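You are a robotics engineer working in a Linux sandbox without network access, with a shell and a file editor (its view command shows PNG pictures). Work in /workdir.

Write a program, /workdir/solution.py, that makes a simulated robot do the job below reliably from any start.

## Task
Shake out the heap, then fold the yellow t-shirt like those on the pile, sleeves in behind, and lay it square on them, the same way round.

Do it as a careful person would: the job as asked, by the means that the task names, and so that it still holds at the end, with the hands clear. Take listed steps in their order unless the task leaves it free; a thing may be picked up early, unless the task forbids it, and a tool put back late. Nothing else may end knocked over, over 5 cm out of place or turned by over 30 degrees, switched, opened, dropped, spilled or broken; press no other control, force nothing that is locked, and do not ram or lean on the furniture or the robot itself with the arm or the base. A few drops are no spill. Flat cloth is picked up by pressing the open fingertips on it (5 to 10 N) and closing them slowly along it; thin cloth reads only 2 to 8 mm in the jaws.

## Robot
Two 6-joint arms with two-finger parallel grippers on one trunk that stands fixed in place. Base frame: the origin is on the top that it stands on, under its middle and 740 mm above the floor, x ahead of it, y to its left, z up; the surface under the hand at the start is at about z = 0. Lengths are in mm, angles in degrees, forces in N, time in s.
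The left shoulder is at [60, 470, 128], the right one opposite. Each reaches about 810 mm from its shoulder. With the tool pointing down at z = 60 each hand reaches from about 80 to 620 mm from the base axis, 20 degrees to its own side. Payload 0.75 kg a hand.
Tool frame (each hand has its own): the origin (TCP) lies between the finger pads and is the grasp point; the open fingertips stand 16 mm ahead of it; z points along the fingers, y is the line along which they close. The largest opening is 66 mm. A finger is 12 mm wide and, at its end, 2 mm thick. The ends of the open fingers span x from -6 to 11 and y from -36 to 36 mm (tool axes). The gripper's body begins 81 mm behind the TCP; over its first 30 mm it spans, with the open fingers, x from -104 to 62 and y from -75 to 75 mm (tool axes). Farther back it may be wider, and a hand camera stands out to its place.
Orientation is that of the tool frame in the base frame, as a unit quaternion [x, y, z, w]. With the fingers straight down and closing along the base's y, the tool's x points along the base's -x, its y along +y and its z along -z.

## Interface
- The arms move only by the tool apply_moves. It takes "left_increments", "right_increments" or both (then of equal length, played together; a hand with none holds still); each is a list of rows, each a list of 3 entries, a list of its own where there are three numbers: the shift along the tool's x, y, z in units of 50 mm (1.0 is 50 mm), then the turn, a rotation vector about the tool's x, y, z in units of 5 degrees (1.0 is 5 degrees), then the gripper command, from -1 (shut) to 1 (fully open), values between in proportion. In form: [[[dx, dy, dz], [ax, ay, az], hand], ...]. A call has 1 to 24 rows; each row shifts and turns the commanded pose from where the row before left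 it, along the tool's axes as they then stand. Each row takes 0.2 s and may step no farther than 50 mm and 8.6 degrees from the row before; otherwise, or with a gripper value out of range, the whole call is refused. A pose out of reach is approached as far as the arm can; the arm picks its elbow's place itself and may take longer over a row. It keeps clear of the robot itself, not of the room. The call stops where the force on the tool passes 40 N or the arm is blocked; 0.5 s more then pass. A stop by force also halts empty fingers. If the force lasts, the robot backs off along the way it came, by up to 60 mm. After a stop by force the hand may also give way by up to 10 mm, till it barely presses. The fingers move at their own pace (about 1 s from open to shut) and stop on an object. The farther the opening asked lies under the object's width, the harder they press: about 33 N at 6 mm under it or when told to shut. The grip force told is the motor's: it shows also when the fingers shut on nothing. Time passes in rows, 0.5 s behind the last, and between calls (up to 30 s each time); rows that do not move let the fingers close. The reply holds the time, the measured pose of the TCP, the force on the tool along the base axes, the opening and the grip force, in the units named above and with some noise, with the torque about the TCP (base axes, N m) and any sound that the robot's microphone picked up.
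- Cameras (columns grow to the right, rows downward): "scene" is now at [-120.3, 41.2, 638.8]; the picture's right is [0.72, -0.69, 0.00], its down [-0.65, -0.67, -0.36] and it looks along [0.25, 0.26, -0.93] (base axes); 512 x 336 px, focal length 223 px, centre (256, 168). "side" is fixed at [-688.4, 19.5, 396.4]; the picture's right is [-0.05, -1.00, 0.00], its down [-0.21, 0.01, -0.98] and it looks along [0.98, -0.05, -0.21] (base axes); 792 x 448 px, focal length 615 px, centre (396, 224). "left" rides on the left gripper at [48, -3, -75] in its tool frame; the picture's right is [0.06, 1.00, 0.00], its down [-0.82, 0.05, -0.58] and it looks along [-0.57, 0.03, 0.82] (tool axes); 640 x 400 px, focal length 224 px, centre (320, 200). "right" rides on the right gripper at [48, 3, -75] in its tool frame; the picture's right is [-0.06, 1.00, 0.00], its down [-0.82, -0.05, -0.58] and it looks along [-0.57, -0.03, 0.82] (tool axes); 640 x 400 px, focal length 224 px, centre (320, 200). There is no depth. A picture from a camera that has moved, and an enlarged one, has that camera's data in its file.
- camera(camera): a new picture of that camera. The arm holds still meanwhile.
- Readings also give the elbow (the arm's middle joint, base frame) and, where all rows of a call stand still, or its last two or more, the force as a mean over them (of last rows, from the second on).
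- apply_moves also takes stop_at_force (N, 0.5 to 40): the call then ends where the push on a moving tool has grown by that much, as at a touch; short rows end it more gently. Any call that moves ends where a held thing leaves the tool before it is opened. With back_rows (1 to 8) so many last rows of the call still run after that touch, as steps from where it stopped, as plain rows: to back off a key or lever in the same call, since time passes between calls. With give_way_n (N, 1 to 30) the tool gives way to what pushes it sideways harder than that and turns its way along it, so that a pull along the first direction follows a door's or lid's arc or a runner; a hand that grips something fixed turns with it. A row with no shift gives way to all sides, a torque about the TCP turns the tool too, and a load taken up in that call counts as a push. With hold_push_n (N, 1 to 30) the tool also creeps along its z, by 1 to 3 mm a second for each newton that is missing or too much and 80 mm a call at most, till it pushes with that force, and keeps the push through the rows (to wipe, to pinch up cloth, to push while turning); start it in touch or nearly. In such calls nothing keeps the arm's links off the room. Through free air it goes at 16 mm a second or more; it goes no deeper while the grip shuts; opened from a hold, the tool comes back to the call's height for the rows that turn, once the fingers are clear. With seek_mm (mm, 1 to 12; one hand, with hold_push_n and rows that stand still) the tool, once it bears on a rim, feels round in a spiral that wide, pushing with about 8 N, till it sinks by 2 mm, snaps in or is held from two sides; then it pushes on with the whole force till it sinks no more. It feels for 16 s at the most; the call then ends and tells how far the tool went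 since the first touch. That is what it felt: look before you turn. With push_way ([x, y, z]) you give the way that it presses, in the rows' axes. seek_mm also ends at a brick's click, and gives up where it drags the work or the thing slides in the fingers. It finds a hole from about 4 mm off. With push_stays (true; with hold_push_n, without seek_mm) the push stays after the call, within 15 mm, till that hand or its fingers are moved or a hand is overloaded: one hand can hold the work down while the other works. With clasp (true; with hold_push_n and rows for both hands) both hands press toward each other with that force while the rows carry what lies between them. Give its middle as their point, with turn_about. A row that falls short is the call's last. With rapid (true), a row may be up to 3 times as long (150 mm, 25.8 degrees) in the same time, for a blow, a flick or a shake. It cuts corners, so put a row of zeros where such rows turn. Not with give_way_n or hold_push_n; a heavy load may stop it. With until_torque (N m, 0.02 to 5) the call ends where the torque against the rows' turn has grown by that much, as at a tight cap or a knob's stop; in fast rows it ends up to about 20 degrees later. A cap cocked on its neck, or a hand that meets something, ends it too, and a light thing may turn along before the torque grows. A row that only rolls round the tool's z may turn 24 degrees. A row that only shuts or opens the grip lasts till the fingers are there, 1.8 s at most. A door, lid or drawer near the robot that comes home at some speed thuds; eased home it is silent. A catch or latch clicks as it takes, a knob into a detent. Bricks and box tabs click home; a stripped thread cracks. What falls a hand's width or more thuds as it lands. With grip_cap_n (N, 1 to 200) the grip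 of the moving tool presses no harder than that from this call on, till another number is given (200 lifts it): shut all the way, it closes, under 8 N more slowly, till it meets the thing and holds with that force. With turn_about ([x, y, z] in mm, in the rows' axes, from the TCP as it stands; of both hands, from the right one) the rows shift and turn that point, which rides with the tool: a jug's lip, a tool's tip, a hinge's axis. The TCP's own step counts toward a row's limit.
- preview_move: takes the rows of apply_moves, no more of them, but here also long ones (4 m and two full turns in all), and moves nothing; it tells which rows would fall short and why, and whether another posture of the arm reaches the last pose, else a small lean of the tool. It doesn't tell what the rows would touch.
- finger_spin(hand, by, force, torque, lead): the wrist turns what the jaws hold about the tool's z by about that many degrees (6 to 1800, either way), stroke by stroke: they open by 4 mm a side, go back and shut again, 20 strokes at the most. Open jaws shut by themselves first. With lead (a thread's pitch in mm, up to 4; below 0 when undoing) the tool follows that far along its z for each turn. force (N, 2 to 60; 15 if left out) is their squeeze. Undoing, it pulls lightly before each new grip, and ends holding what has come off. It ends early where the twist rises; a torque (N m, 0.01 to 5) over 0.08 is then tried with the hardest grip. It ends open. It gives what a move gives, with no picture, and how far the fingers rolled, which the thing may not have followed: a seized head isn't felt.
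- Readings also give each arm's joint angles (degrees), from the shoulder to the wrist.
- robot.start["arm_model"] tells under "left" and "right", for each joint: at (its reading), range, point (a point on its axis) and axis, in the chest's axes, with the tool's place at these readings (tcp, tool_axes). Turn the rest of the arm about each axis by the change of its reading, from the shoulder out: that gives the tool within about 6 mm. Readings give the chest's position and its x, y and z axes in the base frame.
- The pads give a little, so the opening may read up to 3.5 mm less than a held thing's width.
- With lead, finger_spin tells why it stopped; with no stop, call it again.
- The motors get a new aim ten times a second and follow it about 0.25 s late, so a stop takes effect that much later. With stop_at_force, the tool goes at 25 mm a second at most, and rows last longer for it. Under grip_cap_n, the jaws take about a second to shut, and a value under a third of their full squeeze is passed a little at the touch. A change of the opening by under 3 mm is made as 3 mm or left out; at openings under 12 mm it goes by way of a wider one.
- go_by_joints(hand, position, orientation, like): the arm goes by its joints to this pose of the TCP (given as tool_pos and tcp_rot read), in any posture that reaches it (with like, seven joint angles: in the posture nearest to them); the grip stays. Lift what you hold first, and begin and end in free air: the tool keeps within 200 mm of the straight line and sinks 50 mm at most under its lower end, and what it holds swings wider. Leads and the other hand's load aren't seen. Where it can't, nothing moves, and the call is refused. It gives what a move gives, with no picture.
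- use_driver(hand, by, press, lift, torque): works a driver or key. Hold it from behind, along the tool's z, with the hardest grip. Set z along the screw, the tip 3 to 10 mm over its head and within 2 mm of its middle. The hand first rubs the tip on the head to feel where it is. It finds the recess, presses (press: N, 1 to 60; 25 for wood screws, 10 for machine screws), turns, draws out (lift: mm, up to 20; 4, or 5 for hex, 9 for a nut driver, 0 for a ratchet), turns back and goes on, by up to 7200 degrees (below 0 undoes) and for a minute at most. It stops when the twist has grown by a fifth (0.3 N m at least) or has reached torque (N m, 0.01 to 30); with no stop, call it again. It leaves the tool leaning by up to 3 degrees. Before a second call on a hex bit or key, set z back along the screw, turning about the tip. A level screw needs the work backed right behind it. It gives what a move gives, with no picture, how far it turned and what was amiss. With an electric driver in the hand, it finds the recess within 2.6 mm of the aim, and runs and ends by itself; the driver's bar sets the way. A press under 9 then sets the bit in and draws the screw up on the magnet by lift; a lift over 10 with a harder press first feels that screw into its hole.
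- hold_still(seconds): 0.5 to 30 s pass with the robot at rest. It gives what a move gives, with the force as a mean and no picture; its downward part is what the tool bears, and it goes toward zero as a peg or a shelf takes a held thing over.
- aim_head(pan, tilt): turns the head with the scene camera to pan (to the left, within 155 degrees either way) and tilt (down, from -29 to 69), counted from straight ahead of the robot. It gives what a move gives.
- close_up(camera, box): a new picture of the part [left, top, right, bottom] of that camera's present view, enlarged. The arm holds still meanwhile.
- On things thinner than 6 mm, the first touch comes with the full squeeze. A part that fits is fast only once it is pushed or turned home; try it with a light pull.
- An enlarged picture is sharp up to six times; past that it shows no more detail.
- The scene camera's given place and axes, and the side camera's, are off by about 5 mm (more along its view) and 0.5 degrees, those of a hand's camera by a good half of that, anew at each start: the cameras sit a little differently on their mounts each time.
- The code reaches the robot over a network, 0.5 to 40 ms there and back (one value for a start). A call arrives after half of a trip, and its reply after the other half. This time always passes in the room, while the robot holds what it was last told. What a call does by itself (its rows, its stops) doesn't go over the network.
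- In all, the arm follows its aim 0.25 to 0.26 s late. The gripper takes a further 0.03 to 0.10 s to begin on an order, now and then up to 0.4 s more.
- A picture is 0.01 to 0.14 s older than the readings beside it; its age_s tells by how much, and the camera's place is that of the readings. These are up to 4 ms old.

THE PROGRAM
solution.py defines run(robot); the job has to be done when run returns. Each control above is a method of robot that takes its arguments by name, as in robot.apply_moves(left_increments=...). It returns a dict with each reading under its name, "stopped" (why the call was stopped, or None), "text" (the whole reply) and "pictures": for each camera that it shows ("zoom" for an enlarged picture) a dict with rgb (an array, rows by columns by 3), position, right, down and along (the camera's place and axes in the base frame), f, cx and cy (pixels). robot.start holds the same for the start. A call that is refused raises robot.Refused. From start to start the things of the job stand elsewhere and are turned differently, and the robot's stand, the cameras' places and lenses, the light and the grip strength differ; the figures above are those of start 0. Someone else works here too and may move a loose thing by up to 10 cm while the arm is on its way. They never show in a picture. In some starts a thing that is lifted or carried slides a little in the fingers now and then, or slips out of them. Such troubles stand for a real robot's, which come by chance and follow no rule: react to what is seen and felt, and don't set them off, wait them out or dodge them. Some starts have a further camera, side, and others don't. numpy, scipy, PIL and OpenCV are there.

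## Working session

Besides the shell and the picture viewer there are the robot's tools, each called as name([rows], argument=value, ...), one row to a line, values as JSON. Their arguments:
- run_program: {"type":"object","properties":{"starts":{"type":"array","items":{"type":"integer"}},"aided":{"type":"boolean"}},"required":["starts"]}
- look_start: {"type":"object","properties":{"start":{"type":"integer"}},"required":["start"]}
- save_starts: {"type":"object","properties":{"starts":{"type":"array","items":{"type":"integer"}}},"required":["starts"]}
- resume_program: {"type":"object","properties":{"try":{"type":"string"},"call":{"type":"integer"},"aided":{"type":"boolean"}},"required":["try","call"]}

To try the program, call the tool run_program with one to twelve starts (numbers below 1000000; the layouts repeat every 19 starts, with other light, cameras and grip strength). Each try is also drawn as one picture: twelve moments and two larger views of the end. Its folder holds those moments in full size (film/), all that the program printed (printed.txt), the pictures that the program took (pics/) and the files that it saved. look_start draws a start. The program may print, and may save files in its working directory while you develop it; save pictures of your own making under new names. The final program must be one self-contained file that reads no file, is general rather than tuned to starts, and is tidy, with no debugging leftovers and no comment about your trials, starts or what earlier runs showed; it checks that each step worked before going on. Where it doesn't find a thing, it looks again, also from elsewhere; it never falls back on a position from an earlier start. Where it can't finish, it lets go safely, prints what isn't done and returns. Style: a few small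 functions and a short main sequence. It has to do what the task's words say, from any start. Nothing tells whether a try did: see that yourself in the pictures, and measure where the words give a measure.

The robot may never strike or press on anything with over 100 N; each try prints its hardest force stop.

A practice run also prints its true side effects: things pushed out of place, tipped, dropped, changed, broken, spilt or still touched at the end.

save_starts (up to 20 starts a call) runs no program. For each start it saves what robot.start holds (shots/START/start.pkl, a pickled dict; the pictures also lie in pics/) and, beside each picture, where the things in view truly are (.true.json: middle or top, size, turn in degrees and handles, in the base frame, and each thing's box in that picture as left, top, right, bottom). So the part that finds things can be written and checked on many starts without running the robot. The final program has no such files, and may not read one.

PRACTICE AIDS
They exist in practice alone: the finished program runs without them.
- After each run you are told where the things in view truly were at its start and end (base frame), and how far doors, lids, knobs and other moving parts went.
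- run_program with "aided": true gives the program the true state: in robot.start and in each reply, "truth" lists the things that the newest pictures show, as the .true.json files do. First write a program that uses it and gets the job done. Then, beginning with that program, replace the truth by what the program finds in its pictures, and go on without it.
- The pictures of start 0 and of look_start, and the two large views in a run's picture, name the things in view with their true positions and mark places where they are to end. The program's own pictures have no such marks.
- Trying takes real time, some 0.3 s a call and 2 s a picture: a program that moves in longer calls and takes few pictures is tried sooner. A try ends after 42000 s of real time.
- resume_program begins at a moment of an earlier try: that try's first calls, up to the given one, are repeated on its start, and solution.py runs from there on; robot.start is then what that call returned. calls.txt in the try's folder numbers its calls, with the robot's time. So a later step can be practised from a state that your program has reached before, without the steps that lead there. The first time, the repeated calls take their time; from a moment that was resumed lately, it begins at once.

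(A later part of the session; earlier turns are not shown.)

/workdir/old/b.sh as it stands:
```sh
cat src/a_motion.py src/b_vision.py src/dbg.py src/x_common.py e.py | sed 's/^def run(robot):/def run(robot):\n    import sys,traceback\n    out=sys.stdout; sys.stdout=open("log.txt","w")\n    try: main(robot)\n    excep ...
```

View /workdir/v/a.png

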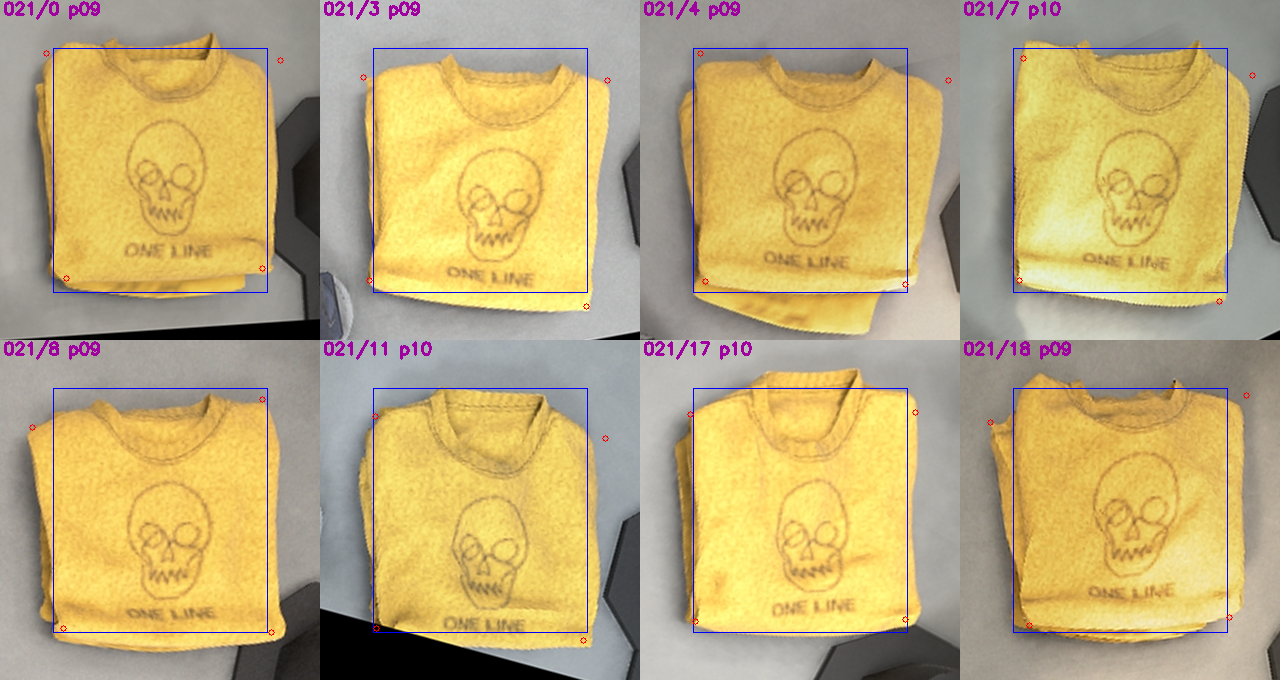

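```bash
cd /workdir && cat b.sh && wc -l src/* && cat src/a_motion.py
```

```text
cat src/a_motion.py src/b_vision.py src/c_hands.py src/d_task.py > final.py; cat final.py src/dbg.py e.py > solution.py
  265 src/a_motion.py
  194 src/b_vision.py
   84 src/c_hands.py
  280 src/d_task.py
   77 src/dbg.py
  160 src/old_a_motion.txt
 1060 total
"""Shakes out a heaped t-shirt, folds it with the sleeves in behind, and lays it on the pile.

The shirt is regrasped until it hangs by its hem, and is laid out face up. It is then lifted along its right fold line
and laid down in a loop that turns both sides under. Last, it is lifted across its middle and drawn onto the pile.
Lengths are in mm and angles in degrees, in the base frame.
"""
import math
import re
from collections import namedtuple

import cv2
import numpy as np
from scipy import ndimage
from scipy.spatial.transform import Rotation

HANDS = ("left", "right")
OTHER = {"left": "right", "right": "left"}
OPEN, SHUT = 1.0, -1.0
PLAIN_ROW, RAPID_ROW = (49.5, 8.5), (146.0, 25.0)
UP = np.array([0.0, 0.0, 1.0])
PARK = {"left": np.array([350.0, 440.0, 215.0]), "right": np.array([330.0, -400.0, 185.0])}
SHOULDER = {"left": np.array([60.0, 470.0, 128.0]), "right": np.array([60.0, -470.0, 128.0])}
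UPPER_ARM, FOREARM, WRIST_TO_TIP, TCP_TO_TIP = 305.9, 300.0, 216.0, 16.0
# Balls round the gripper: x, y, z in tool axes from the fingertips, and radius.
GRIPPER = np.array([[-5, 0, -55, 28], [-8, 48, -108, 30], [-8, -48, -108, 30], [-60, 0, -122, 22], [-97, 0, -118, 26],
                    [45, 0, -93, 16], [-10, 0, -160, 36], [0, 0, -216, 45]], float)
# Bounds of the free room over the table.
SIDE_WALL, BACK_WALL, SHELF_FRONT, SHELF_UNDERSIDE = 572.0, 675.0, 370.0, 640.0

# The plan view of the table: its cell size, the height it is drawn at, and the place of each cell.
CELL, CLOTH_LEVEL = 2.0, 4.0
GRID = np.stack(np.meshgrid(np.arange(740, -80, -CELL), np.arange(620, -560, -CELL), indexing="ij"), -1)
# The parts of the table, as x and y ranges, that the plan is put together from.
TILES = [((-80, 700), (-560, 620)), ((200, 680), (-380, 20)), ((-80, 260), (-380, 20)), ((-20, 260), (-20, 380)),
         ((230, 680), (-20, 420))]

# The flat shirt, as (distance from the hem, distance from the centre line); its hem corners and cuffs, and where they point.
HALF_PATTERN = np.array([(0, 175), (288, 179), (285, 212), (375, 259), (450, 148), (488, 62), (478, 0)], float)
PATTERN = np.vstack([HALF_PATTERN, HALF_PATTERN[-2::-1] * [1, -1]])
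CORNERS = np.array([[(0, 175), (-0.7, 0.7)], [(0, -175), (-0.7, -0.7)], [(350, 246), (0, 1)], [(350, -246), (0, -1)]])
FOLDED_LENGTH, FOLDED_WIDTH = 244.0, 215.0

Corner = namedtuple("Corner", "place way free")
Spot = namedtuple("Spot", "place inward")


class Mishap(Exception):
    """A step did not work."""


def unit(v):
    v = np.asarray(v, float)
    return v / max(np.linalg.norm(v), 1e-9)


def heading(v):
    return math.degrees(math.atan2(v[1], v[0]))


def toward(angle):
    return np.array([math.cos(math.radians(angle)), math.sin(math.radians(angle))])


def wrap(angle, period=360.0):
    return (angle + period / 2) % period - period / 2


def at(xy, z):
    return np.array([xy[0], xy[1], z], float)


def tool_axes(yaw, lean=0.0):
    """Fingers down, then leaning toward the heading `yaw`; they close across that heading."""
    return Rotation.from_euler("ZY", [yaw, 180.0 - lean], degrees=True).as_matrix()


def turned(axes, about, angle):
    return Rotation.from_rotvec(unit(about) * angle, degrees=True).as_matrix() @ axes


def outward(hand, point):
    return heading(np.asarray(point)[:2] - SHOULDER[hand][:2])


def possible(hand, tip, axes, other=None):
    """For each of several tool axes: whether the arm reaches the tip with them, clear of the room and the mast."""
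    wrist = tip - WRIST_TO_TIP * axes[:, :, 2]
    w = wrist - SHOULDER[hand]
    far = np.linalg.norm(w, axis=1)
    good = (far > 150) & (far < UPPER_ARM + FOREARM - 10)
    far = np.clip(far, 150, UPPER_ARM + FOREARM - 10)
    waist, rise = np.arctan2(w[:, 1], w[:, 0]), np.arctan2(w[:, 2], np.hypot(w[:, 0], w[:, 1]))
    shoulder = math.radians(78.75) - rise - np.arccos((UPPER_ARM**2 + far**2 - FOREARM**2) / (2 * UPPER_ARM * far))
    slope = rise - np.arccos((FOREARM**2 + far**2 - UPPER_ARM**2) / (2 * FOREARM * far))
    forearm = np.stack([np.cos(slope) * np.cos(waist), np.cos(slope) * np.sin(waist), np.sin(slope)], 1)
    across = np.stack([-np.sin(waist), np.cos(waist), 0 * waist], 1)
    m = np.stack([np.cross(across, forearm), across, forearm], 1) @ axes
    twist = wrap(np.arctan2(m[:, 1, 2], m[:, 0, 2]), math.pi)
    bend = np.degrees(np.arctan2(m[:, 0, 2] * np.cos(twist) + m[:, 1, 2] * np.sin(twist), m[:, 2, 2]))
    good &= (shoulder < math.radians(68)) & (abs(twist) < 1.3) & (bend > -100) & (bend < 120) & (np.hypot(w[:, 0], w[:, 1]) > 110)
    good &= SHOULDER[hand][1] - (20 - 300 * np.sin(shoulder)) * np.sin(waist) + 50 * np.cos(waist) < SIDE_WALL
    balls = [(tip + axes @ ball[:3], ball[3]) for ball in GRIPPER]
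    if other is not None and np.linalg.norm(other[0] - tip) < 330:
        theirs = other[0] + GRIPPER[:, :3] @ other[1].T
        for centre, radius in balls:
            good &= (np.linalg.norm(centre[:, None] - theirs, axis=2) > radius + GRIPPER[:, 3] + 12).all(1)
    balls += [(wrist - back * forearm, 35) for back in (50, 100, 150, 200)]
    for centre, radius in balls:
        x, y, z = centre.T
        good &= (z > radius + 8 + min(tip[2], 0)) & (x + radius < BACK_WALL) & (y + radius < SIDE_WALL)
        good &= (x + radius < SHELF_FRONT) | (z + radius < SHELF_UNDERSIDE)
        good &= np.hypot(x + 0.15 * (z - 70), y) > radius + 35
    return good


TILTS = Rotation.from_rotvec([at(toward(way) * tilt, 0) for tilt in range(0, 112, 3)
                              for way in np.linspace(0, 360, min(1 + 2 * tilt, 48), endpoint=False)], degrees=True).as_matrix()


def within_reach(hand, tip, axes, other=None):
    """The tool axes, tilted as little as the arm needs to bring the fingertips there."""
    for tilts in np.split(TILTS, [1, 250]):
        good = possible(hand, tip, axes @ tilts, other)
        if good.any():
            return axes @ tilts[np.argmax(good)]
    return axes


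def postures(poses):
    """The hands' (tip, axes), tilted as far as needed; the right hand makes room for the left."""
    found = {}
    for hand in sorted(poses):
        tip, axes = poses[hand]
        found[hand] = tip, within_reach(hand, tip, axes, found.get("left"))
    return found


def increment(start, end):
    """The shift of the TCP and the turn from one (tip, axes) to another, in the first one's axes."""
    shift = end[0] - start[0] - TCP_TO_TIP * (end[1] - start[1])[:, 2]
    return start[1].T @ shift, Rotation.from_matrix(start[1].T @ end[1]).as_rotvec(degrees=True)


def steps(start, end, limit):
    """Even steps of the hands from one set of poses to another, none longer than `limit` (mm, degrees)."""
    moves = {h: increment(start[h], end[h]) for h in end}
    count = max(1, math.ceil(np.max(np.linalg.norm(list(moves.values()), axis=2) / limit)))
    return [{h: (start[h][0] + (end[h][0] - start[h][0]) * part,
                 start[h][1] @ Rotation.from_rotvec(moves[h][1] * part, degrees=True).as_matrix()) for h in end}
            for part in np.arange(1, count + 1) / count]


def natural(tips, lean=0.0):
    """Tool axes that face away from each hand's shoulder."""
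    return {hand: tool_axes(outward(hand, tip), lean) for hand, tip in tips.items()}


def pair(middle, angle, z, span):
    """Places for both hands, the left one toward `angle` from their middle."""
    half = toward(angle) * span / 2
    return {"left": at(middle + half, z), "right": at(middle - half, z)}


class Arms:
    """Collects a path for the fingertips of both hands, in the base frame, and runs it."""

    def __init__(self, robot):
        self.robot = robot
        self.reply = robot.start
        self.grip = {h: OPEN if self.width(h) > 20 else SHUT for h in HANDS}
        self.aim = {h: self.pose(h) for h in HANDS}
        self.commanded = dict(self.aim)
        self.axes = {h: self.aim[h][1] for h in HANDS}
        self.path, self.adrift = [], True

    def pose(self, hand):
        axes = Rotation.from_quat(self.reply[hand + "_tcp_rot"]).as_matrix()
        return self.reply[hand + "_tool_pos"] + TCP_TO_TIP * axes[:, 2], axes

    def tip(self, hand):
        return self.pose(hand)[0]

    def span(self):
        return np.linalg.norm(self.tip("left") - self.tip("right"))

    def width(self, hand):
        return self.reply[hand + "_width"]

    def push(self, hand):
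        return self.reply[hand + "_wrist_force"][2]

    def holding(self):
        return [h for h in HANDS if self.grip[h] == SHUT and self.width(h) > 0.6]

    def park(self):
        """Clears the table. After a stop the commanded poses are known only roughly, so they are set anew there."""
        self.reach(PARK).run()
        for hand, axes in natural(PARK).items() if self.adrift else ():
            self.reply = self.robot.go_by_joints(hand=hand, position=(PARK[hand] - TCP_TO_TIP * axes[:, 2]).tolist(),
                                                 orientation=Rotation.from_matrix(axes).as_quat().tolist())
            self.aim[hand] = self.commanded[hand] = self.pose(hand) if self.reply["stopped"] else (PARK[hand], axes)
        self.adrift = False

    def to(self, tips, axes=None, step=45.0):
        """Adds a straight leg of `step` mm a row. The hands keep their wished axes where they can."""
        self.axes.update(axes or {})
        limit = PLAIN_ROW if step < 50 else RAPID_ROW
        goals = postures({h: (np.array(p, float), self.axes[h]) for h, p in tips.items()})
        for poses in steps(self.aim, goals, (step, 0.93 * limit[1])):
            for part in steps(self.aim, postures(poses), limit):
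                self.add(part)
        return self

    def reach(self, tips, lean=0.0):
        return self.to(tips, natural(tips, lean))

    def by(self, hands, shift, step=45.0):
        return self.to({h: self.aim[h][0] + shift for h in hands}, step=step)

    def nudge(self, shifts):
        """Adds one short row without any turn."""
        return self.add({h: (self.aim[h][0] + shift, self.aim[h][1]) for h, shift in shifts.items()})

    def add(self, poses):
        if poses:
            self.path.append((poses, dict(self.grip)))
        self.aim = {**self.aim, **poses}
        return self

    def run(self):
        """Runs the path. It goes on after a row that fell short, or where the fingers let go of a fold that they only brushed."""
        path, self.path = self.path, []
        held = {h for h in self.holding() if self.width(h) < 20 and all(grip[h] == SHUT for _, grip in path)}
        trouble, breaks = None, 0
        while path and not trouble:
            trouble, done = self.send(path[:24])
            path = path[done:]
            if path and done < 24:
                breaks += 1
                trouble = trouble or ("the way is out of reach" if breaks > 12 else None)
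                path[:1] = [(poses, path[0][1]) for poses in steps(self.commanded, path[0][0], PLAIN_ROW)]
            if not held <= set(self.holding()):
                trouble = "the shirt slipped out of the fingers"
        self.aim = dict(self.commanded)
        if trouble:
            self.axes = {h: self.aim[h][1] for h in HANDS}
            raise Mishap(trouble)

    def send(self, path):
        """Runs one call; gives what stopped it, if anything, and the number of rows done."""
        rows, rapid = {h: [] for poses, _ in path for h in poses}, False
        for poses, grip in path:
            for hand in rows:
                start, end = self.commanded[hand], poses.get(hand, self.commanded[hand])
                shift, spin = increment(start, end)
                rows[hand].append([(shift / 50).tolist(), (spin / 5).tolist(), grip[hand]])
                rapid |= np.linalg.norm(shift) > PLAIN_ROW[0] + 0.4 or np.linalg.norm(spin) > PLAIN_ROW[1] + 0.05
                self.commanded[hand] = end
        self.reply = self.robot.apply_moves(rapid=bool(rapid), **{h + "_increments": rows[h] for h in rows})
        stopped = self.reply["stopped"]
        row = re.search(r"row (\d+).*left the tool", stopped) if stopped else re.search(r"out of reach.*?row (\d+)", self.reply["text"])
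        if stopped or row:
            self.commanded.update({h: self.pose(h) for h in rows})
            self.adrift = True
        return (None, int(row[1])) if row else (stopped, len(path))
```

```bash
cd /workdir && cat src/b_vision.py src/c_hands.py
```

```text
def project(picture, points):
    d = np.asarray(points, float) - picture["position"]
    depth = np.maximum(d @ picture["along"], 1.0)
    return np.stack([picture["cx"] + picture["f"] * (d @ picture["right"]) / depth,
                     picture["cy"] + picture["f"] * (d @ picture["down"]) / depth], -1)


def on_level(picture, pixel, z):
    """The point at height z that a pixel shows."""
    ray = picture["along"] + np.dot(np.subtract(pixel, (picture["cx"], picture["cy"])) / picture["f"],
                                    [picture["right"], picture["down"]])
    return picture["position"] + ray * (z - picture["position"][2]) / ray[2]


def from_above(pictures, z):
    """The pictures drawn on the level plane at height z; later ones cover earlier ones."""
    points = np.dstack([GRID, np.full(GRID.shape[:2], float(z))])
    plan = np.zeros(points.shape, np.uint8)
    for picture in pictures:
        uv = (project(picture, points) - 0.5).astype(np.float32)
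        cv2.remap(picture["rgb"], uv, None, cv2.INTER_LINEAR, plan, cv2.BORDER_TRANSPARENT)
    return plan


def yellow(plan):
    """Where the plan is clearly yellower than the table."""
    rgb = cv2.GaussianBlur(plan.astype(np.float32), (0, 0), 0.8)
    warm = rgb[..., :2].min(2)
    yellowness = (warm - rgb[..., 2]) / np.maximum(warm, 90.0)
    return ndimage.binary_opening(yellowness > 0.19 + 0.7 * np.percentile(yellowness[warm > 90], 40))


def blobs(mask, least=2500.0):
    labels, count = ndimage.label(mask)
    areas = np.bincount(labels.ravel()) * CELL**2
    return [ndimage.binary_fill_holes(labels == k) for k in np.argsort(-areas) if k and areas[k] >= least]


def ink(plan, mask):
    """The points of fine dark lines on the cloth."""
    red = cv2.GaussianBlur(plan[..., 0].astype(np.float32), (0, 0), 0.5)
    around = cv2.morphologyEx(red, cv2.MORPH_CLOSE, np.ones((5, 5)))
    return GRID[(red < 0.88 * around) & ndimage.binary_erosion(mask, iterations=6)]


def pattern_depth(points):
    """How far points lie inside the shirt's pattern; 0 outside."""
    shape = np.zeros((200, 200), np.uint8)
    cv2.fillPoly(shape, [np.int32((PATTERN[:, ::-1] + 300) / 4)], 1)
    index = np.clip((points + 300) / 4, 0, 199).astype(np.int16)
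    return 4 * cv2.distanceTransform(shape, cv2.DIST_L2, 3)[index[..., 0], index[..., 1]]


def fit_draped(cloth, left, right):
    """Matches the pattern, doubled along the line between the hands, to the cloth that trails from them.

    Gives the overlap and, for both hem corners and both cuffs, the place, the way it points and whether it lies free."""
    span, middle, along = np.linalg.norm(left - right), (left + right) / 2, unit(left - right)
    frame = np.array([along, [-along[1], along[0]]])
    probes = np.mgrid[-350:351:12, 24:460:12].reshape(2, -1).T.astype(np.float32)
    seen = ndimage.map_coordinates(cloth, ((GRID[0, 0] - middle - probes @ frame) / CELL).T, order=0)
    rim = np.mgrid[10:500:16, -256:257:16].reshape(2, -1).T.astype(np.float32)
    rim = rim[(pattern_depth(rim) > 4) & (pattern_depth(rim) < 24)]
    first, second = (rim[k] for k in np.nonzero(abs(np.linalg.norm(rim[:, None] - rim, axis=2) - span) < 55))
    if not len(first):
        return 0.0, []
    ways = (first - second) / np.linalg.norm(first - second, axis=1, keepdims=True)
    frames, middles = np.stack([ways, ways[:, ::-1] * np.float32([-1, 1])], 1), (first + second)[:, None] / 2
    covered = sum(pattern_depth(middles + probes * np.float32([1, side]) @ frames) for side in (1, -1)) > 0
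    overlap = (covered & seen).sum(1) / np.maximum((covered | seen).sum(1), 1)
    k = np.argmax(overlap)
    corners = []
    for place, way in CORNERS:
        place, way = frames[k] @ (place - middles[k, 0]), frames[k] @ way
        free = pattern_depth(middles[k, 0] + place * [1, -1] @ frames[k]) == 0 and abs(place[1]) > 70
        side = [1, np.sign(place[1])]
        corners.append(Corner(middle + place * side @ frame, way * side @ frame, free))
    return overlap[k], corners


def spot_at(points, corner, inset):
    inward = unit(points[np.linalg.norm(points - corner, axis=1) < 50].mean(0) - corner)
    return Spot(corner + inset * inward, inward)


def corner_near(points, guess, way, inset):
    """The spot to pinch the corner by that lies about `guess` and points along `way`."""
    corner = points[np.argmax(points @ way - 0.3 * np.linalg.norm(points - guess, axis=1))]
    if np.linalg.norm(corner - guess) > 130:
        raise Mishap("a corner of the shirt is not where it should be")
    return spot_at(points, corner, inset)


class Outline:
    """Cloth that lies roughly lengthwise away from the robot, in its own axes: s along it and t to its left."""

    def __init__(self, points, angle=None):
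        self.angle = wrap(cv2.minAreaRect(points.astype(np.float32))[2], 90.0) if angle is None else angle
        self.along, self.across = toward(self.angle), toward(self.angle + 90)
        self.s, self.t = points @ self.along, points @ self.across
        self.near, self.far = np.percentile(self.s, [0.3, 99.9])
        self.length = self.far - self.near

    def place(self, s, t):
        return s * self.along + t * self.across

    def edges(self, s):
        """The right and the left edge at s."""
        band = self.t[abs(self.s - s) < 8]
        if not len(band):
            raise Mishap("the shirt is shorter than it should be")
        return np.array([band.min(), band.max()])

    def ends(self, t):
        """The near and the far end at t."""
        band = self.s[abs(self.t - t) < 8]
        if not len(band):
            raise Mishap("the shirt is narrower than it should be")
        return np.array([band.min(), band.max()])


def as_pile(points):
    """Middle and collar heading of the points if they look like the pile, else None.

    The camera also sees the pile's left flank, so the width is counted from its right edge."""
    shape = Outline(points)
    right, left = np.percentile(shape.t, [0.5, 99.5])
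    filled = len(points) * CELL**2 / (shape.length * (left - right))
    if filled > 0.85 and abs(shape.length - FOLDED_LENGTH - 5) < 25 and abs(left - right - FOLDED_WIDTH - 8) < 25:
        return shape.place(shape.near + FOLDED_LENGTH / 2, right + FOLDED_WIDTH / 2 - 3), shape.angle
    return None


def fingertip_in(picture, tip, axes):
    """Where the picture shows the shut fingertips that are read at `tip` on the table, or None."""
    grey = cv2.GaussianBlur(picture["rgb"].mean(2).astype(np.float32), (0, 0), 1.0)
    pixels = np.dstack(np.meshgrid(np.arange(grey.shape[1]), np.arange(grey.shape[0]))) + 0.5
    centre = project(picture, tip)
    near = np.linalg.norm(pixels - centre, axis=2) < 36 * picture["f"] / ((tip - picture["position"]) @ picture["along"])
    finger, table = np.percentile(grey[near], [2, 80])
    if finger > 0.6 * table:
        return None
    dark = pixels[near & (grey < finger + 0.3 * (table - finger))]
    ahead = dark @ unit(project(picture, tip + axes[:, 2]) - centre)
    return on_level(picture, dark[ahead > ahead.max() - 4].mean(0), 0.0)


class Eyes:
    """Finds the shirt and the pile with the head camera."""

    def __init__(self, robot):
        self.robot = robot
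        self.offset = np.zeros(3)
        self.pile, self.pile_area = None, np.zeros(GRID.shape[:2], bool)
        self.turn_to(0)

    def turn_to(self, pan):
        self.pan = pan
        self.robot.aim_head(pan=pan, tilt=63)
        self.view = self.robot.camera(camera="scene")["pictures"]["scene"]

    def close_up(self, xs, ys):
        """An enlarged picture of that part of the table, its camera put right by the offset."""
        pixels = project(self.view, [(x, y, 0) for x in xs for y in ys])
        box = [*np.maximum(pixels.min(0) - 3, 0), *np.minimum(pixels.max(0) + 3, self.view["rgb"].shape[1::-1])]
        picture = self.robot.close_up(camera="scene", box=[int(edge) for edge in box])["pictures"]["zoom"]
        return {**picture, "position": picture["position"] + self.offset}

    def raised(self, points, z):
        """The true places of points of the plan that lie at height z."""
        camera = self.view["position"] + self.offset
        return camera[:2] + (points - camera[:2]) * (camera[2] - z) / (camera[2] - CLOTH_LEVEL)

    def look(self):
        """Draws a new plan of the table."""
        self.plan = from_above([self.close_up(xs, ys) for xs, ys in TILES], CLOTH_LEVEL)
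        self.cloth = yellow(self.plan)

    def find_pile(self):
        for blob in blobs(self.cloth):
            found = as_pile(self.raised(GRID[blob], 32.0))
            if found and found[0][1] < -60:
                self.pile, self.pile_area = found, ndimage.binary_dilation(blob, iterations=4)
                return True
        return False

    def shirt(self):
        """The cells of the plan that the shirt covers."""
        found = blobs(self.cloth & ~self.pile_area)
        if not found:
            raise Mishap("the shirt is not to be seen on the table")
        return found[0]


def pinch_axes(hand, spot, least_lean=0):
    """Tool axes that put both fingertips on the table, closing across the spot's inward way as nearly as the arm can."""
    yaw = outward(hand, spot.place)
    twist = wrap(heading(spot.inward) - yaw, 180.0)
    for share in (1, 0.75, 0.5, 0.25, 0):
        leans = sorted(range(least_lean or -20, 50 if share else 60, 5), key=abs)
        axes = np.array([tool_axes(yaw + share * twist, lean) for lean in leans])
        good = possible(hand, at(spot.place, -10), axes) & possible(hand, at(spot.place, 70), axes)
        if good.any():
            return axes[np.argmax(good)]
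    return None


def stiffness(arms, hand):
    """How much harder the soft arm presses for each millimetre that it aims lower."""
    return 950.0 / np.linalg.norm((arms.tip(hand) - SHOULDER[hand])[:2])


def depth_for(arms, hand, push):
    """How much lower to aim so as to press with `push` newtons."""
    return np.clip((push - arms.push(hand)) / stiffness(arms, hand), -6, 12) + (2.5 if arms.push(hand) < 5.5 else 0)


def touch_down(arms, places, axes, level=1.0):
    """Lowers the fingertips onto what lies at the places."""
    for height in (70, 27, 9, 0):
        arms.to({h: at(place, level + height) for h, place in places.items()}, axes)
    arms.run()
    for _ in range(2):
        arms.nudge({h: -UP * depth_for(arms, h, 7.0) for h in places if arms.push(h) < 5.5}).run()


def shut(arms, hands):
    """Shuts the fingers. Should they jam on the table, the hands rise a little and go on shutting."""
    arms.grip.update({h: SHUT for h in hands})
    for rises in ((-1.1, 1.1, -1.1, 1.1, -1.1), (1.5, -1.1, 1.1, -1.1, 1.1)):
        for rise in rises:
            arms.nudge({h: UP * rise for h in hands})
        try:
            return arms.run()
        except Mishap:
            continue


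def pinch(arms, spots, opening=0.2, least_lean=0, level=1.0):
    """Presses the open fingertips on the cloth and closes them along it; a hand that misses tries farther in."""
    for push in (10.5, 13.0, 15.0):
        axes = {h: pinch_axes(h, spot, least_lean) for h, spot in spots.items()}
        if any(found is None for found in axes.values()):
            raise Mishap("the place to pinch is out of reach")
        arms.grip.update({h: opening for h in spots})
        touch_down(arms, {h: spot.place for h, spot in spots.items()}, axes, level)
        arms.nudge({h: -UP * depth_for(arms, h, push) for h in spots})
        shut(arms, spots)
        spots = {h: Spot(place + 9 * inward, inward) for h, (place, inward) in spots.items() if h not in arms.holding()}
        if not spots:
            return
    raise Mishap("the fingers did not catch the cloth")


def release(arms, hands, opening=0.0):
    """Opens the fingers and draws them off the cloth."""
    arms.grip.update({h: opening for h in hands})
    for back in (1.1, 1.1, 1.1, 4, 20):
        arms.nudge({h: -back * arms.aim[h][1][:, 2] for h in hands})
    return arms.by(hands, 45 * UP)


def shake(arms, hands, stroke=65.0):
    for _ in range(2):
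        arms.by(hands, -stroke * UP, step=140).by(hands, stroke * UP, step=140)
    return arms


def put_down(arms):
    """Lays down whatever is held, on the free part of the table, and clears the hands."""
    held = [h for h in arms.holding() if arms.tip(h)[2] > 60]
    if held:
        hand, other = held[0], OTHER[held[0]]
        release(arms, [other]).reach({other: PARK[other]}).run()
        arms.by([hand], 100 * UP).reach({hand: (220, 80, 540)}, 30).reach({hand: (500, 100, 35)}).run()
    release(arms, HANDS, OPEN).park()
```

```bash
cd /workdir && cat src/d_task.py
```

```text
def calibrate(arms, eyes):
    """Touches the bare table with both hands and shifts the camera so that it sees them where they are read."""
    eyes.look()
    cloth = GRID[eyes.cloth]
    for x in (450, 500, 400, 300, 200):
        spots = {"left": Spot(np.array([x, 200.0]), toward(-90)), "right": Spot(np.array([x, 20.0]), toward(90))}
        if all((np.linalg.norm(cloth - spot.place, axis=1) > 70).all() for spot in spots.values()):
            break
    else:
        return
    arms.grip.update({h: SHUT for h in HANDS})
    touch_down(arms, {h: spots[h].place for h in HANDS}, {h: pinch_axes(h, spots[h], 25) for h in HANDS})
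    errors = []
    for hand in HANDS:
        tip, axes = arms.pose(hand)
        tip = at(tip + 2.5 * axes[:, 0], 0)
        seen = fingertip_in(eyes.close_up(tip[0] + [-90, 90], tip[1] + [-80, 80]), tip, axes)
        if seen is not None and np.linalg.norm(tip - seen) < 28:
            errors.append(tip - seen)
    if errors:
        eyes.offset = eyes.offset + np.mean(errors, axis=0)
    arms.by(HANDS, 80 * UP)


def survey(arms, eyes):
    """Clears the view and looks at the table, from other sides too if the pile or the shirt does not show."""
    arms.park()
    for pan in (0, -20, 20, 0):
        if pan != eyes.pan:
            eyes.turn_to(pan)
        eyes.look()
        if (eyes.find_pile() or eyes.pile) and blobs(eyes.cloth & ~eyes.pile_area):
            break
    return GRID[eyes.shirt()]


def farthest_corner(points, origin):
    """The spot at the corner farthest from `origin` that the left hand can pinch."""
    rest = points
    while len(rest):
        corner = rest[np.argmax(np.linalg.norm(rest - origin, axis=1))]
        spot = spot_at(points, corner, 16)
        if pinch_axes("left", spot) is not None:
            return spot
        rest = rest[np.linalg.norm(rest - corner, axis=1) > 90]
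    raise Mishap("the shirt lies out of reach")


def pick_up(arms, eyes):
    """Takes the shirt in the left hand: a heap by its top, anything flatter by a corner."""
    points = survey(arms, eyes)
    middle = points.mean(0)
    if np.linalg.norm(points - middle, axis=1).max() < 170:
        top = eyes.raised(middle, 60.0)
        arms.grip["left"] = OPEN
        arms.reach({"left": at(top, 175)}).by(["left"], -110 * UP).run()
        shut(arms, ["left"])
        if arms.holding():
            return
        release(arms, ["left"]).by(["left"], 70 * UP)
        points = survey(arms, eyes)
        middle = points.mean(0)
    pinch(arms, {"left": farthest_corner(points, middle)}, 0.5)


def take_by_ends(arms, eyes):
    """Shakes the shirt from the left hand and trails it out, until it hangs at full length; the right takes its far end."""
    end = np.array([540.0, 400.0])
    for _ in range(4):
        arms.by(["left"], 90 * UP).reach({"left": (200, 90, 630), "right": PARK["right"]}, 30)
        shake(arms, ["left"]).reach({"left": (140, 30, 540)}, 30).reach({"left": at(end, 35)}).run()
        eyes.look()
        points = GRID[eyes.shirt()]
        spot = farthest_corner(points, end)
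        if np.linalg.norm(spot.place - end) > 445 and pinch_axes("right", spot) is not None:
            return pinch(arms, {"right": spot}, 0.4)
        release(arms, ["left"], 0.6)
        pinch(arms, {"left": spot}, 0.4)
    raise Mishap("the shirt does not hang out to its length")


def drape(arms):
    """Spreads the shirt between the hands, shakes it and draws it away from the robot over the table."""
    span = arms.span() + 8
    arms.by(HANDS, 60 * UP).reach(pair((270, 130), 90, 445, span))
    shake(arms, HANDS).reach(pair((160, 75), 78, 440, span))
    arms.reach(pair((520, 150), 90, 35, span)).to(pair((600, 140), 90, 30, span)).run()


def next_hold(arms, eyes):
    """Where to take the draped shirt next: by both hem corners, by its second cuff or, if neither shows, nowhere."""
    eyes.look()
    cloth = eyes.shirt()
    points, tips = GRID[cloth], {h: arms.tip(h)[:2] + (10, 0) for h in HANDS}
    overlap, corners = fit_draped(cloth, tips["left"], tips["right"])
    if overlap < 0.86:
        return {}
    hem, cuffs = sorted(corners[:2], key=lambda c: -c.place[1]), sorted(corners[2:], key=lambda c: c.free)
    on_cuff = [h for h in HANDS if any(np.linalg.norm(cuff.place - tips[h]) < 85 for cuff in cuffs)]
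    spots = {}
    if hem[0].free and hem[1].free:
        spots = {h: corner_near(points, corner.place, corner.way, 10) for h, corner in zip(HANDS, hem)}
    elif len(on_cuff) == 1 and cuffs[1].free:
        spots = {OTHER[on_cuff[0]]: corner_near(points, cuffs[1].place, cuffs[1].way, 15)}
    return spots if all(pinch_axes(h, spot) is not None for h, spot in spots.items()) else {}


def take_by_hem(arms, eyes):
    """Shakes out the heap and changes the hold until each hand has a corner of the hem."""
    pick_up(arms, eyes)
    take_by_ends(arms, eyes)
    for _ in range(7):
        drape(arms)
        spots = next_hold(arms, eyes)
        release(arms, spots or HANDS, 0.3)
        if spots:
            pinch(arms, spots)
            if len(spots) == 2 and 250 < arms.span() < 370:
                return
        else:
            arms.reach({"right": PARK["right"]})
            pinch(arms, {"left": farthest_corner(GRID[eyes.shirt()], (1500, 140))}, 0.4)
            take_by_ends(arms, eyes)
    raise Mishap("the hem was not found")


def lay_out(arms):
    """Hangs the shirt by its hem and lays it flat, the collar away from the robot."""
    span = np.clip(arms.span() + 12, 325, 350)
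    arms.by(HANDS, 60 * UP).reach(pair((340, 120), 90, 520, span), 50).reach(pair((610, 120), 90, 515, span), 90).run()
    arms.reach(pair((160, 126), 90, 35, span)).to(pair((100, 126), 90, 10, span)).run()
    release(arms, HANDS)


def body_of(points):
    """The outline of the laid-out shirt along its centre line, and that line's t."""
    rough = Outline(points, 0.0)
    stations = rough.near + np.arange(30, 251, 20)
    middles = [rough.edges(s).mean() for s in stations]
    shape = Outline(points, math.degrees(math.atan(np.polyfit(stations, middles, 1)[0])))
    return shape, np.median([shape.edges(shape.near + s).mean() for s in range(30, 251, 20)])


def collar_of(shape, centre):
    """The t of the collar's middle, and by how much the far edge differs from the pattern's there."""
    ts = np.arange(-112.0, 113.0, 8.0)
    neckline = np.interp(abs(ts), HALF_PATTERN[:3:-1, 1], HALF_PATTERN[:3:-1, 0])
    fits = []
    for middle in centre + np.arange(-30.0, 31.0, 2.0):
        gaps = [shape.s[abs(shape.t - middle - t) < 3].max(initial=0) for t in ts] - neckline
        fits.append((abs(gaps - np.polyval(np.polyfit(ts, gaps, 1), ts)).mean(), middle))
    return min(fits)[::-1]


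def lies_flat(shape, centre):
    widths = [np.ptp(shape.edges(shape.near + s)) for s in range(50, 231, 20)]
    return 315 < min(widths) and max(widths) < 385 and 455 < np.ptp(shape.ends(centre - 100)) < 505 and collar_of(shape, centre)[1] < 4.5


def shows_print(eyes, shape, centre):
    marks = ink(eyes.plan, eyes.shirt())
    s, t = marks @ shape.along - shape.near, marks @ shape.across - centre
    inked = np.histogram2d(s, t, bins=(10, 6), range=((240, 400), (-48, 48)))[0] > 1
    return inked.mean() > 0.3


def hem_spots(points):
    shape, centre = body_of(points)
    return {hand: corner_near(points, shape.place(shape.near, centre + 175 * side), toward(shape.angle + 135 * side), 10)
            for hand, side in zip(HANDS, (1, -1))}


def change_hands(arms, eyes):
    """Lays the hem down between the arms, so that each hand can take the corner that the other had."""
    span = arms.span() + 8
    arms.by(HANDS, 60 * UP).reach(pair((300, 190), 45, 480, span), 50).reach(pair((320, 210), 0, 400, span), 30)
    arms.reach(pair((320, 170), 0, 170, span)).reach(pair((320, 50), 0, 30, span)).reach(pair((320, 0), 0, 12, span)).run()
    far, near = arms.tip("left")[:2], arms.tip("right")[:2]
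    release(arms, HANDS)
    points = survey(arms, eyes)
    pinch(arms, {"left": corner_near(points, near, toward(-135), 10), "right": corner_near(points, far, toward(-45), 10)})
    arms.by(HANDS, 60 * UP).reach(pair((330, 90), 135, 330, arms.span()), 20)


def lay_face_up(arms, eyes):
    """From a hold on the hem, lays the shirt out until it is smooth and face up. Gives its outline and centre line."""
    for _ in range(4):
        lay_out(arms)
        points = survey(arms, eyes)
        shape, centre = body_of(points)
        if shape.length < 420 or collar_of(shape, centre)[1] > 12:
            raise Mishap("the shirt was not held by its hem")
        face_up = shows_print(eyes, shape, centre)
        if face_up and lies_flat(shape, centre):
            return shape, centre
        pinch(arms, hem_spots(points))
        if not face_up:
            change_hands(arms, eyes)
    raise Mishap("the shirt does not lie flat and face up")


def fold_sides_under(arms, eyes, shape, centre):
    """Lifts the shirt along its right fold line, so that this side hangs behind, and lays it over its own left side."""
    shoulder, hem = collar_of(shape, centre)[0] - 100, centre - 97
    pinch(arms, {"left": Spot(shape.place(shape.ends(shoulder)[1] - 18, shoulder), -shape.along),
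                 "right": Spot(shape.place(shape.ends(hem)[0] + 13, hem), shape.along)})
    span, sweep = arms.span() + 6, np.array([275.0, 222.0])

    def line(ys, z):
        near = 615 - span
        return {"left": (near + math.sqrt(span**2 - (ys[0] - ys[1])**2), 15 + ys[0], z), "right": (near, 15 + ys[1], z + 8)}

    for tolerance in (10, 12, 16):
        arms.by(HANDS, 60 * UP).to(line((30, 20), 385)).to(line(sweep, 205), step=30).run()
        arms.to(line((135, 125), 160), step=30).to(line((80, 80), 88), step=30).to(line((0, 0), 10), step=25).run()
        eyes.look()
        excess = np.ptp(Outline(GRID[eyes.shirt()], 0.0).edges(428)) - (FOLDED_WIDTH - 7)
        if abs(excess) < tolerance:
            return release(arms, HANDS, -0.3)
        sweep = sweep - np.clip(2.2 * excess, -45, 45)
    raise Mishap("the sides did not fold to the pile's width")


def fold_onto_pile(arms, eyes):
    """Lifts the strip across its middle, its ends still on the table, and draws it onto the pile, the collar half on top."""
    strip = Outline(survey(arms, eyes))
    widths = [np.ptp(strip.edges(s)) for s in np.linspace(strip.near + 25, strip.far - 60, 14)]
    if not (465 < strip.length < 520 and 175 < min(widths) and max(widths) < 232):
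        raise Mishap("the sides are not folded neatly")
    if eyes.pile is None:
        raise Mishap("the pile is not to be seen")
    fold = (strip.near + strip.far) / 2 - 8
    right, left = strip.edges(fold)
    pinch(arms, {"left": Spot(strip.place(fold, left - 25), -strip.across),
                 "right": Spot(strip.place(fold, right + 25), strip.across)}, OPEN, least_lean=20, level=4.0)
    span, tilt = arms.span() + 6, (arms.tip("left") - arms.tip("right"))[2] / 2

    def line(middle, angle, z):
        tips = pair(middle, angle + 90, z, span)
        return {"left": tips["left"] + tilt * UP, "right": tips["right"] - tilt * UP}

    for shift, z in ((25, 72), (120, 175), (-110, 160)):
        arms.to(line(strip.place(fold + shift, (right + left) / 2), strip.angle, z), step=35)
    pile, angle = eyes.pile
    way = toward(angle)
    arms.to(line(pile + 160 * way + 220 * toward(90 + min(angle, 0)), (strip.angle + angle) / 2, 172), step=35)
    arms.to(line(pile + 160 * way, angle, 172), step=35).run()
    clear_of_mast = {"left": turned(tool_axes(angle - 90), at(toward(130), 0), 35), "right": tool_axes(angle + 90, 5)}
    arms.to(line(pile + 20 * way, angle, 175), clear_of_mast, step=35).to(line(pile - 83 * way, angle, 97), step=30)
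    arms.to(line(pile - 101 * way, angle, 68), step=25).run()
    release(arms, HANDS, -0.1).by(HANDS, np.array([60.0, 0.0, 100.0]))


def overhang(arms, eyes):
    """How far cloth stands out beyond the pile's edges, at most."""
    arms.park()
    eyes.look()
    pile, angle = eyes.pile
    shape = Outline(eyes.raised(GRID[np.any(blobs(eyes.cloth), axis=0)], 42.0) - pile, angle)
    return max(np.percentile(abs(shape.s), 99.8) - FOLDED_LENGTH / 2, np.percentile(abs(shape.t), 99.8) - FOLDED_WIDTH / 2)


def run(robot):
    arms, eyes = Arms(robot), Eyes(robot)
    arms.park()
    calibrate(arms, eyes)
    for _ in range(6):
        try:
            take_by_hem(arms, eyes)
            fold_sides_under(arms, eyes, *lay_face_up(arms, eyes))
            fold_onto_pile(arms, eyes)
            overhang(arms, eyes)
            print("The shirt lies folded on the pile.")
            return
        except Mishap as mishap:
            print(f"Starting over: {mishap}.")
            put_down(arms)
    print("Not done: the shirt is not folded on the pile.")
```

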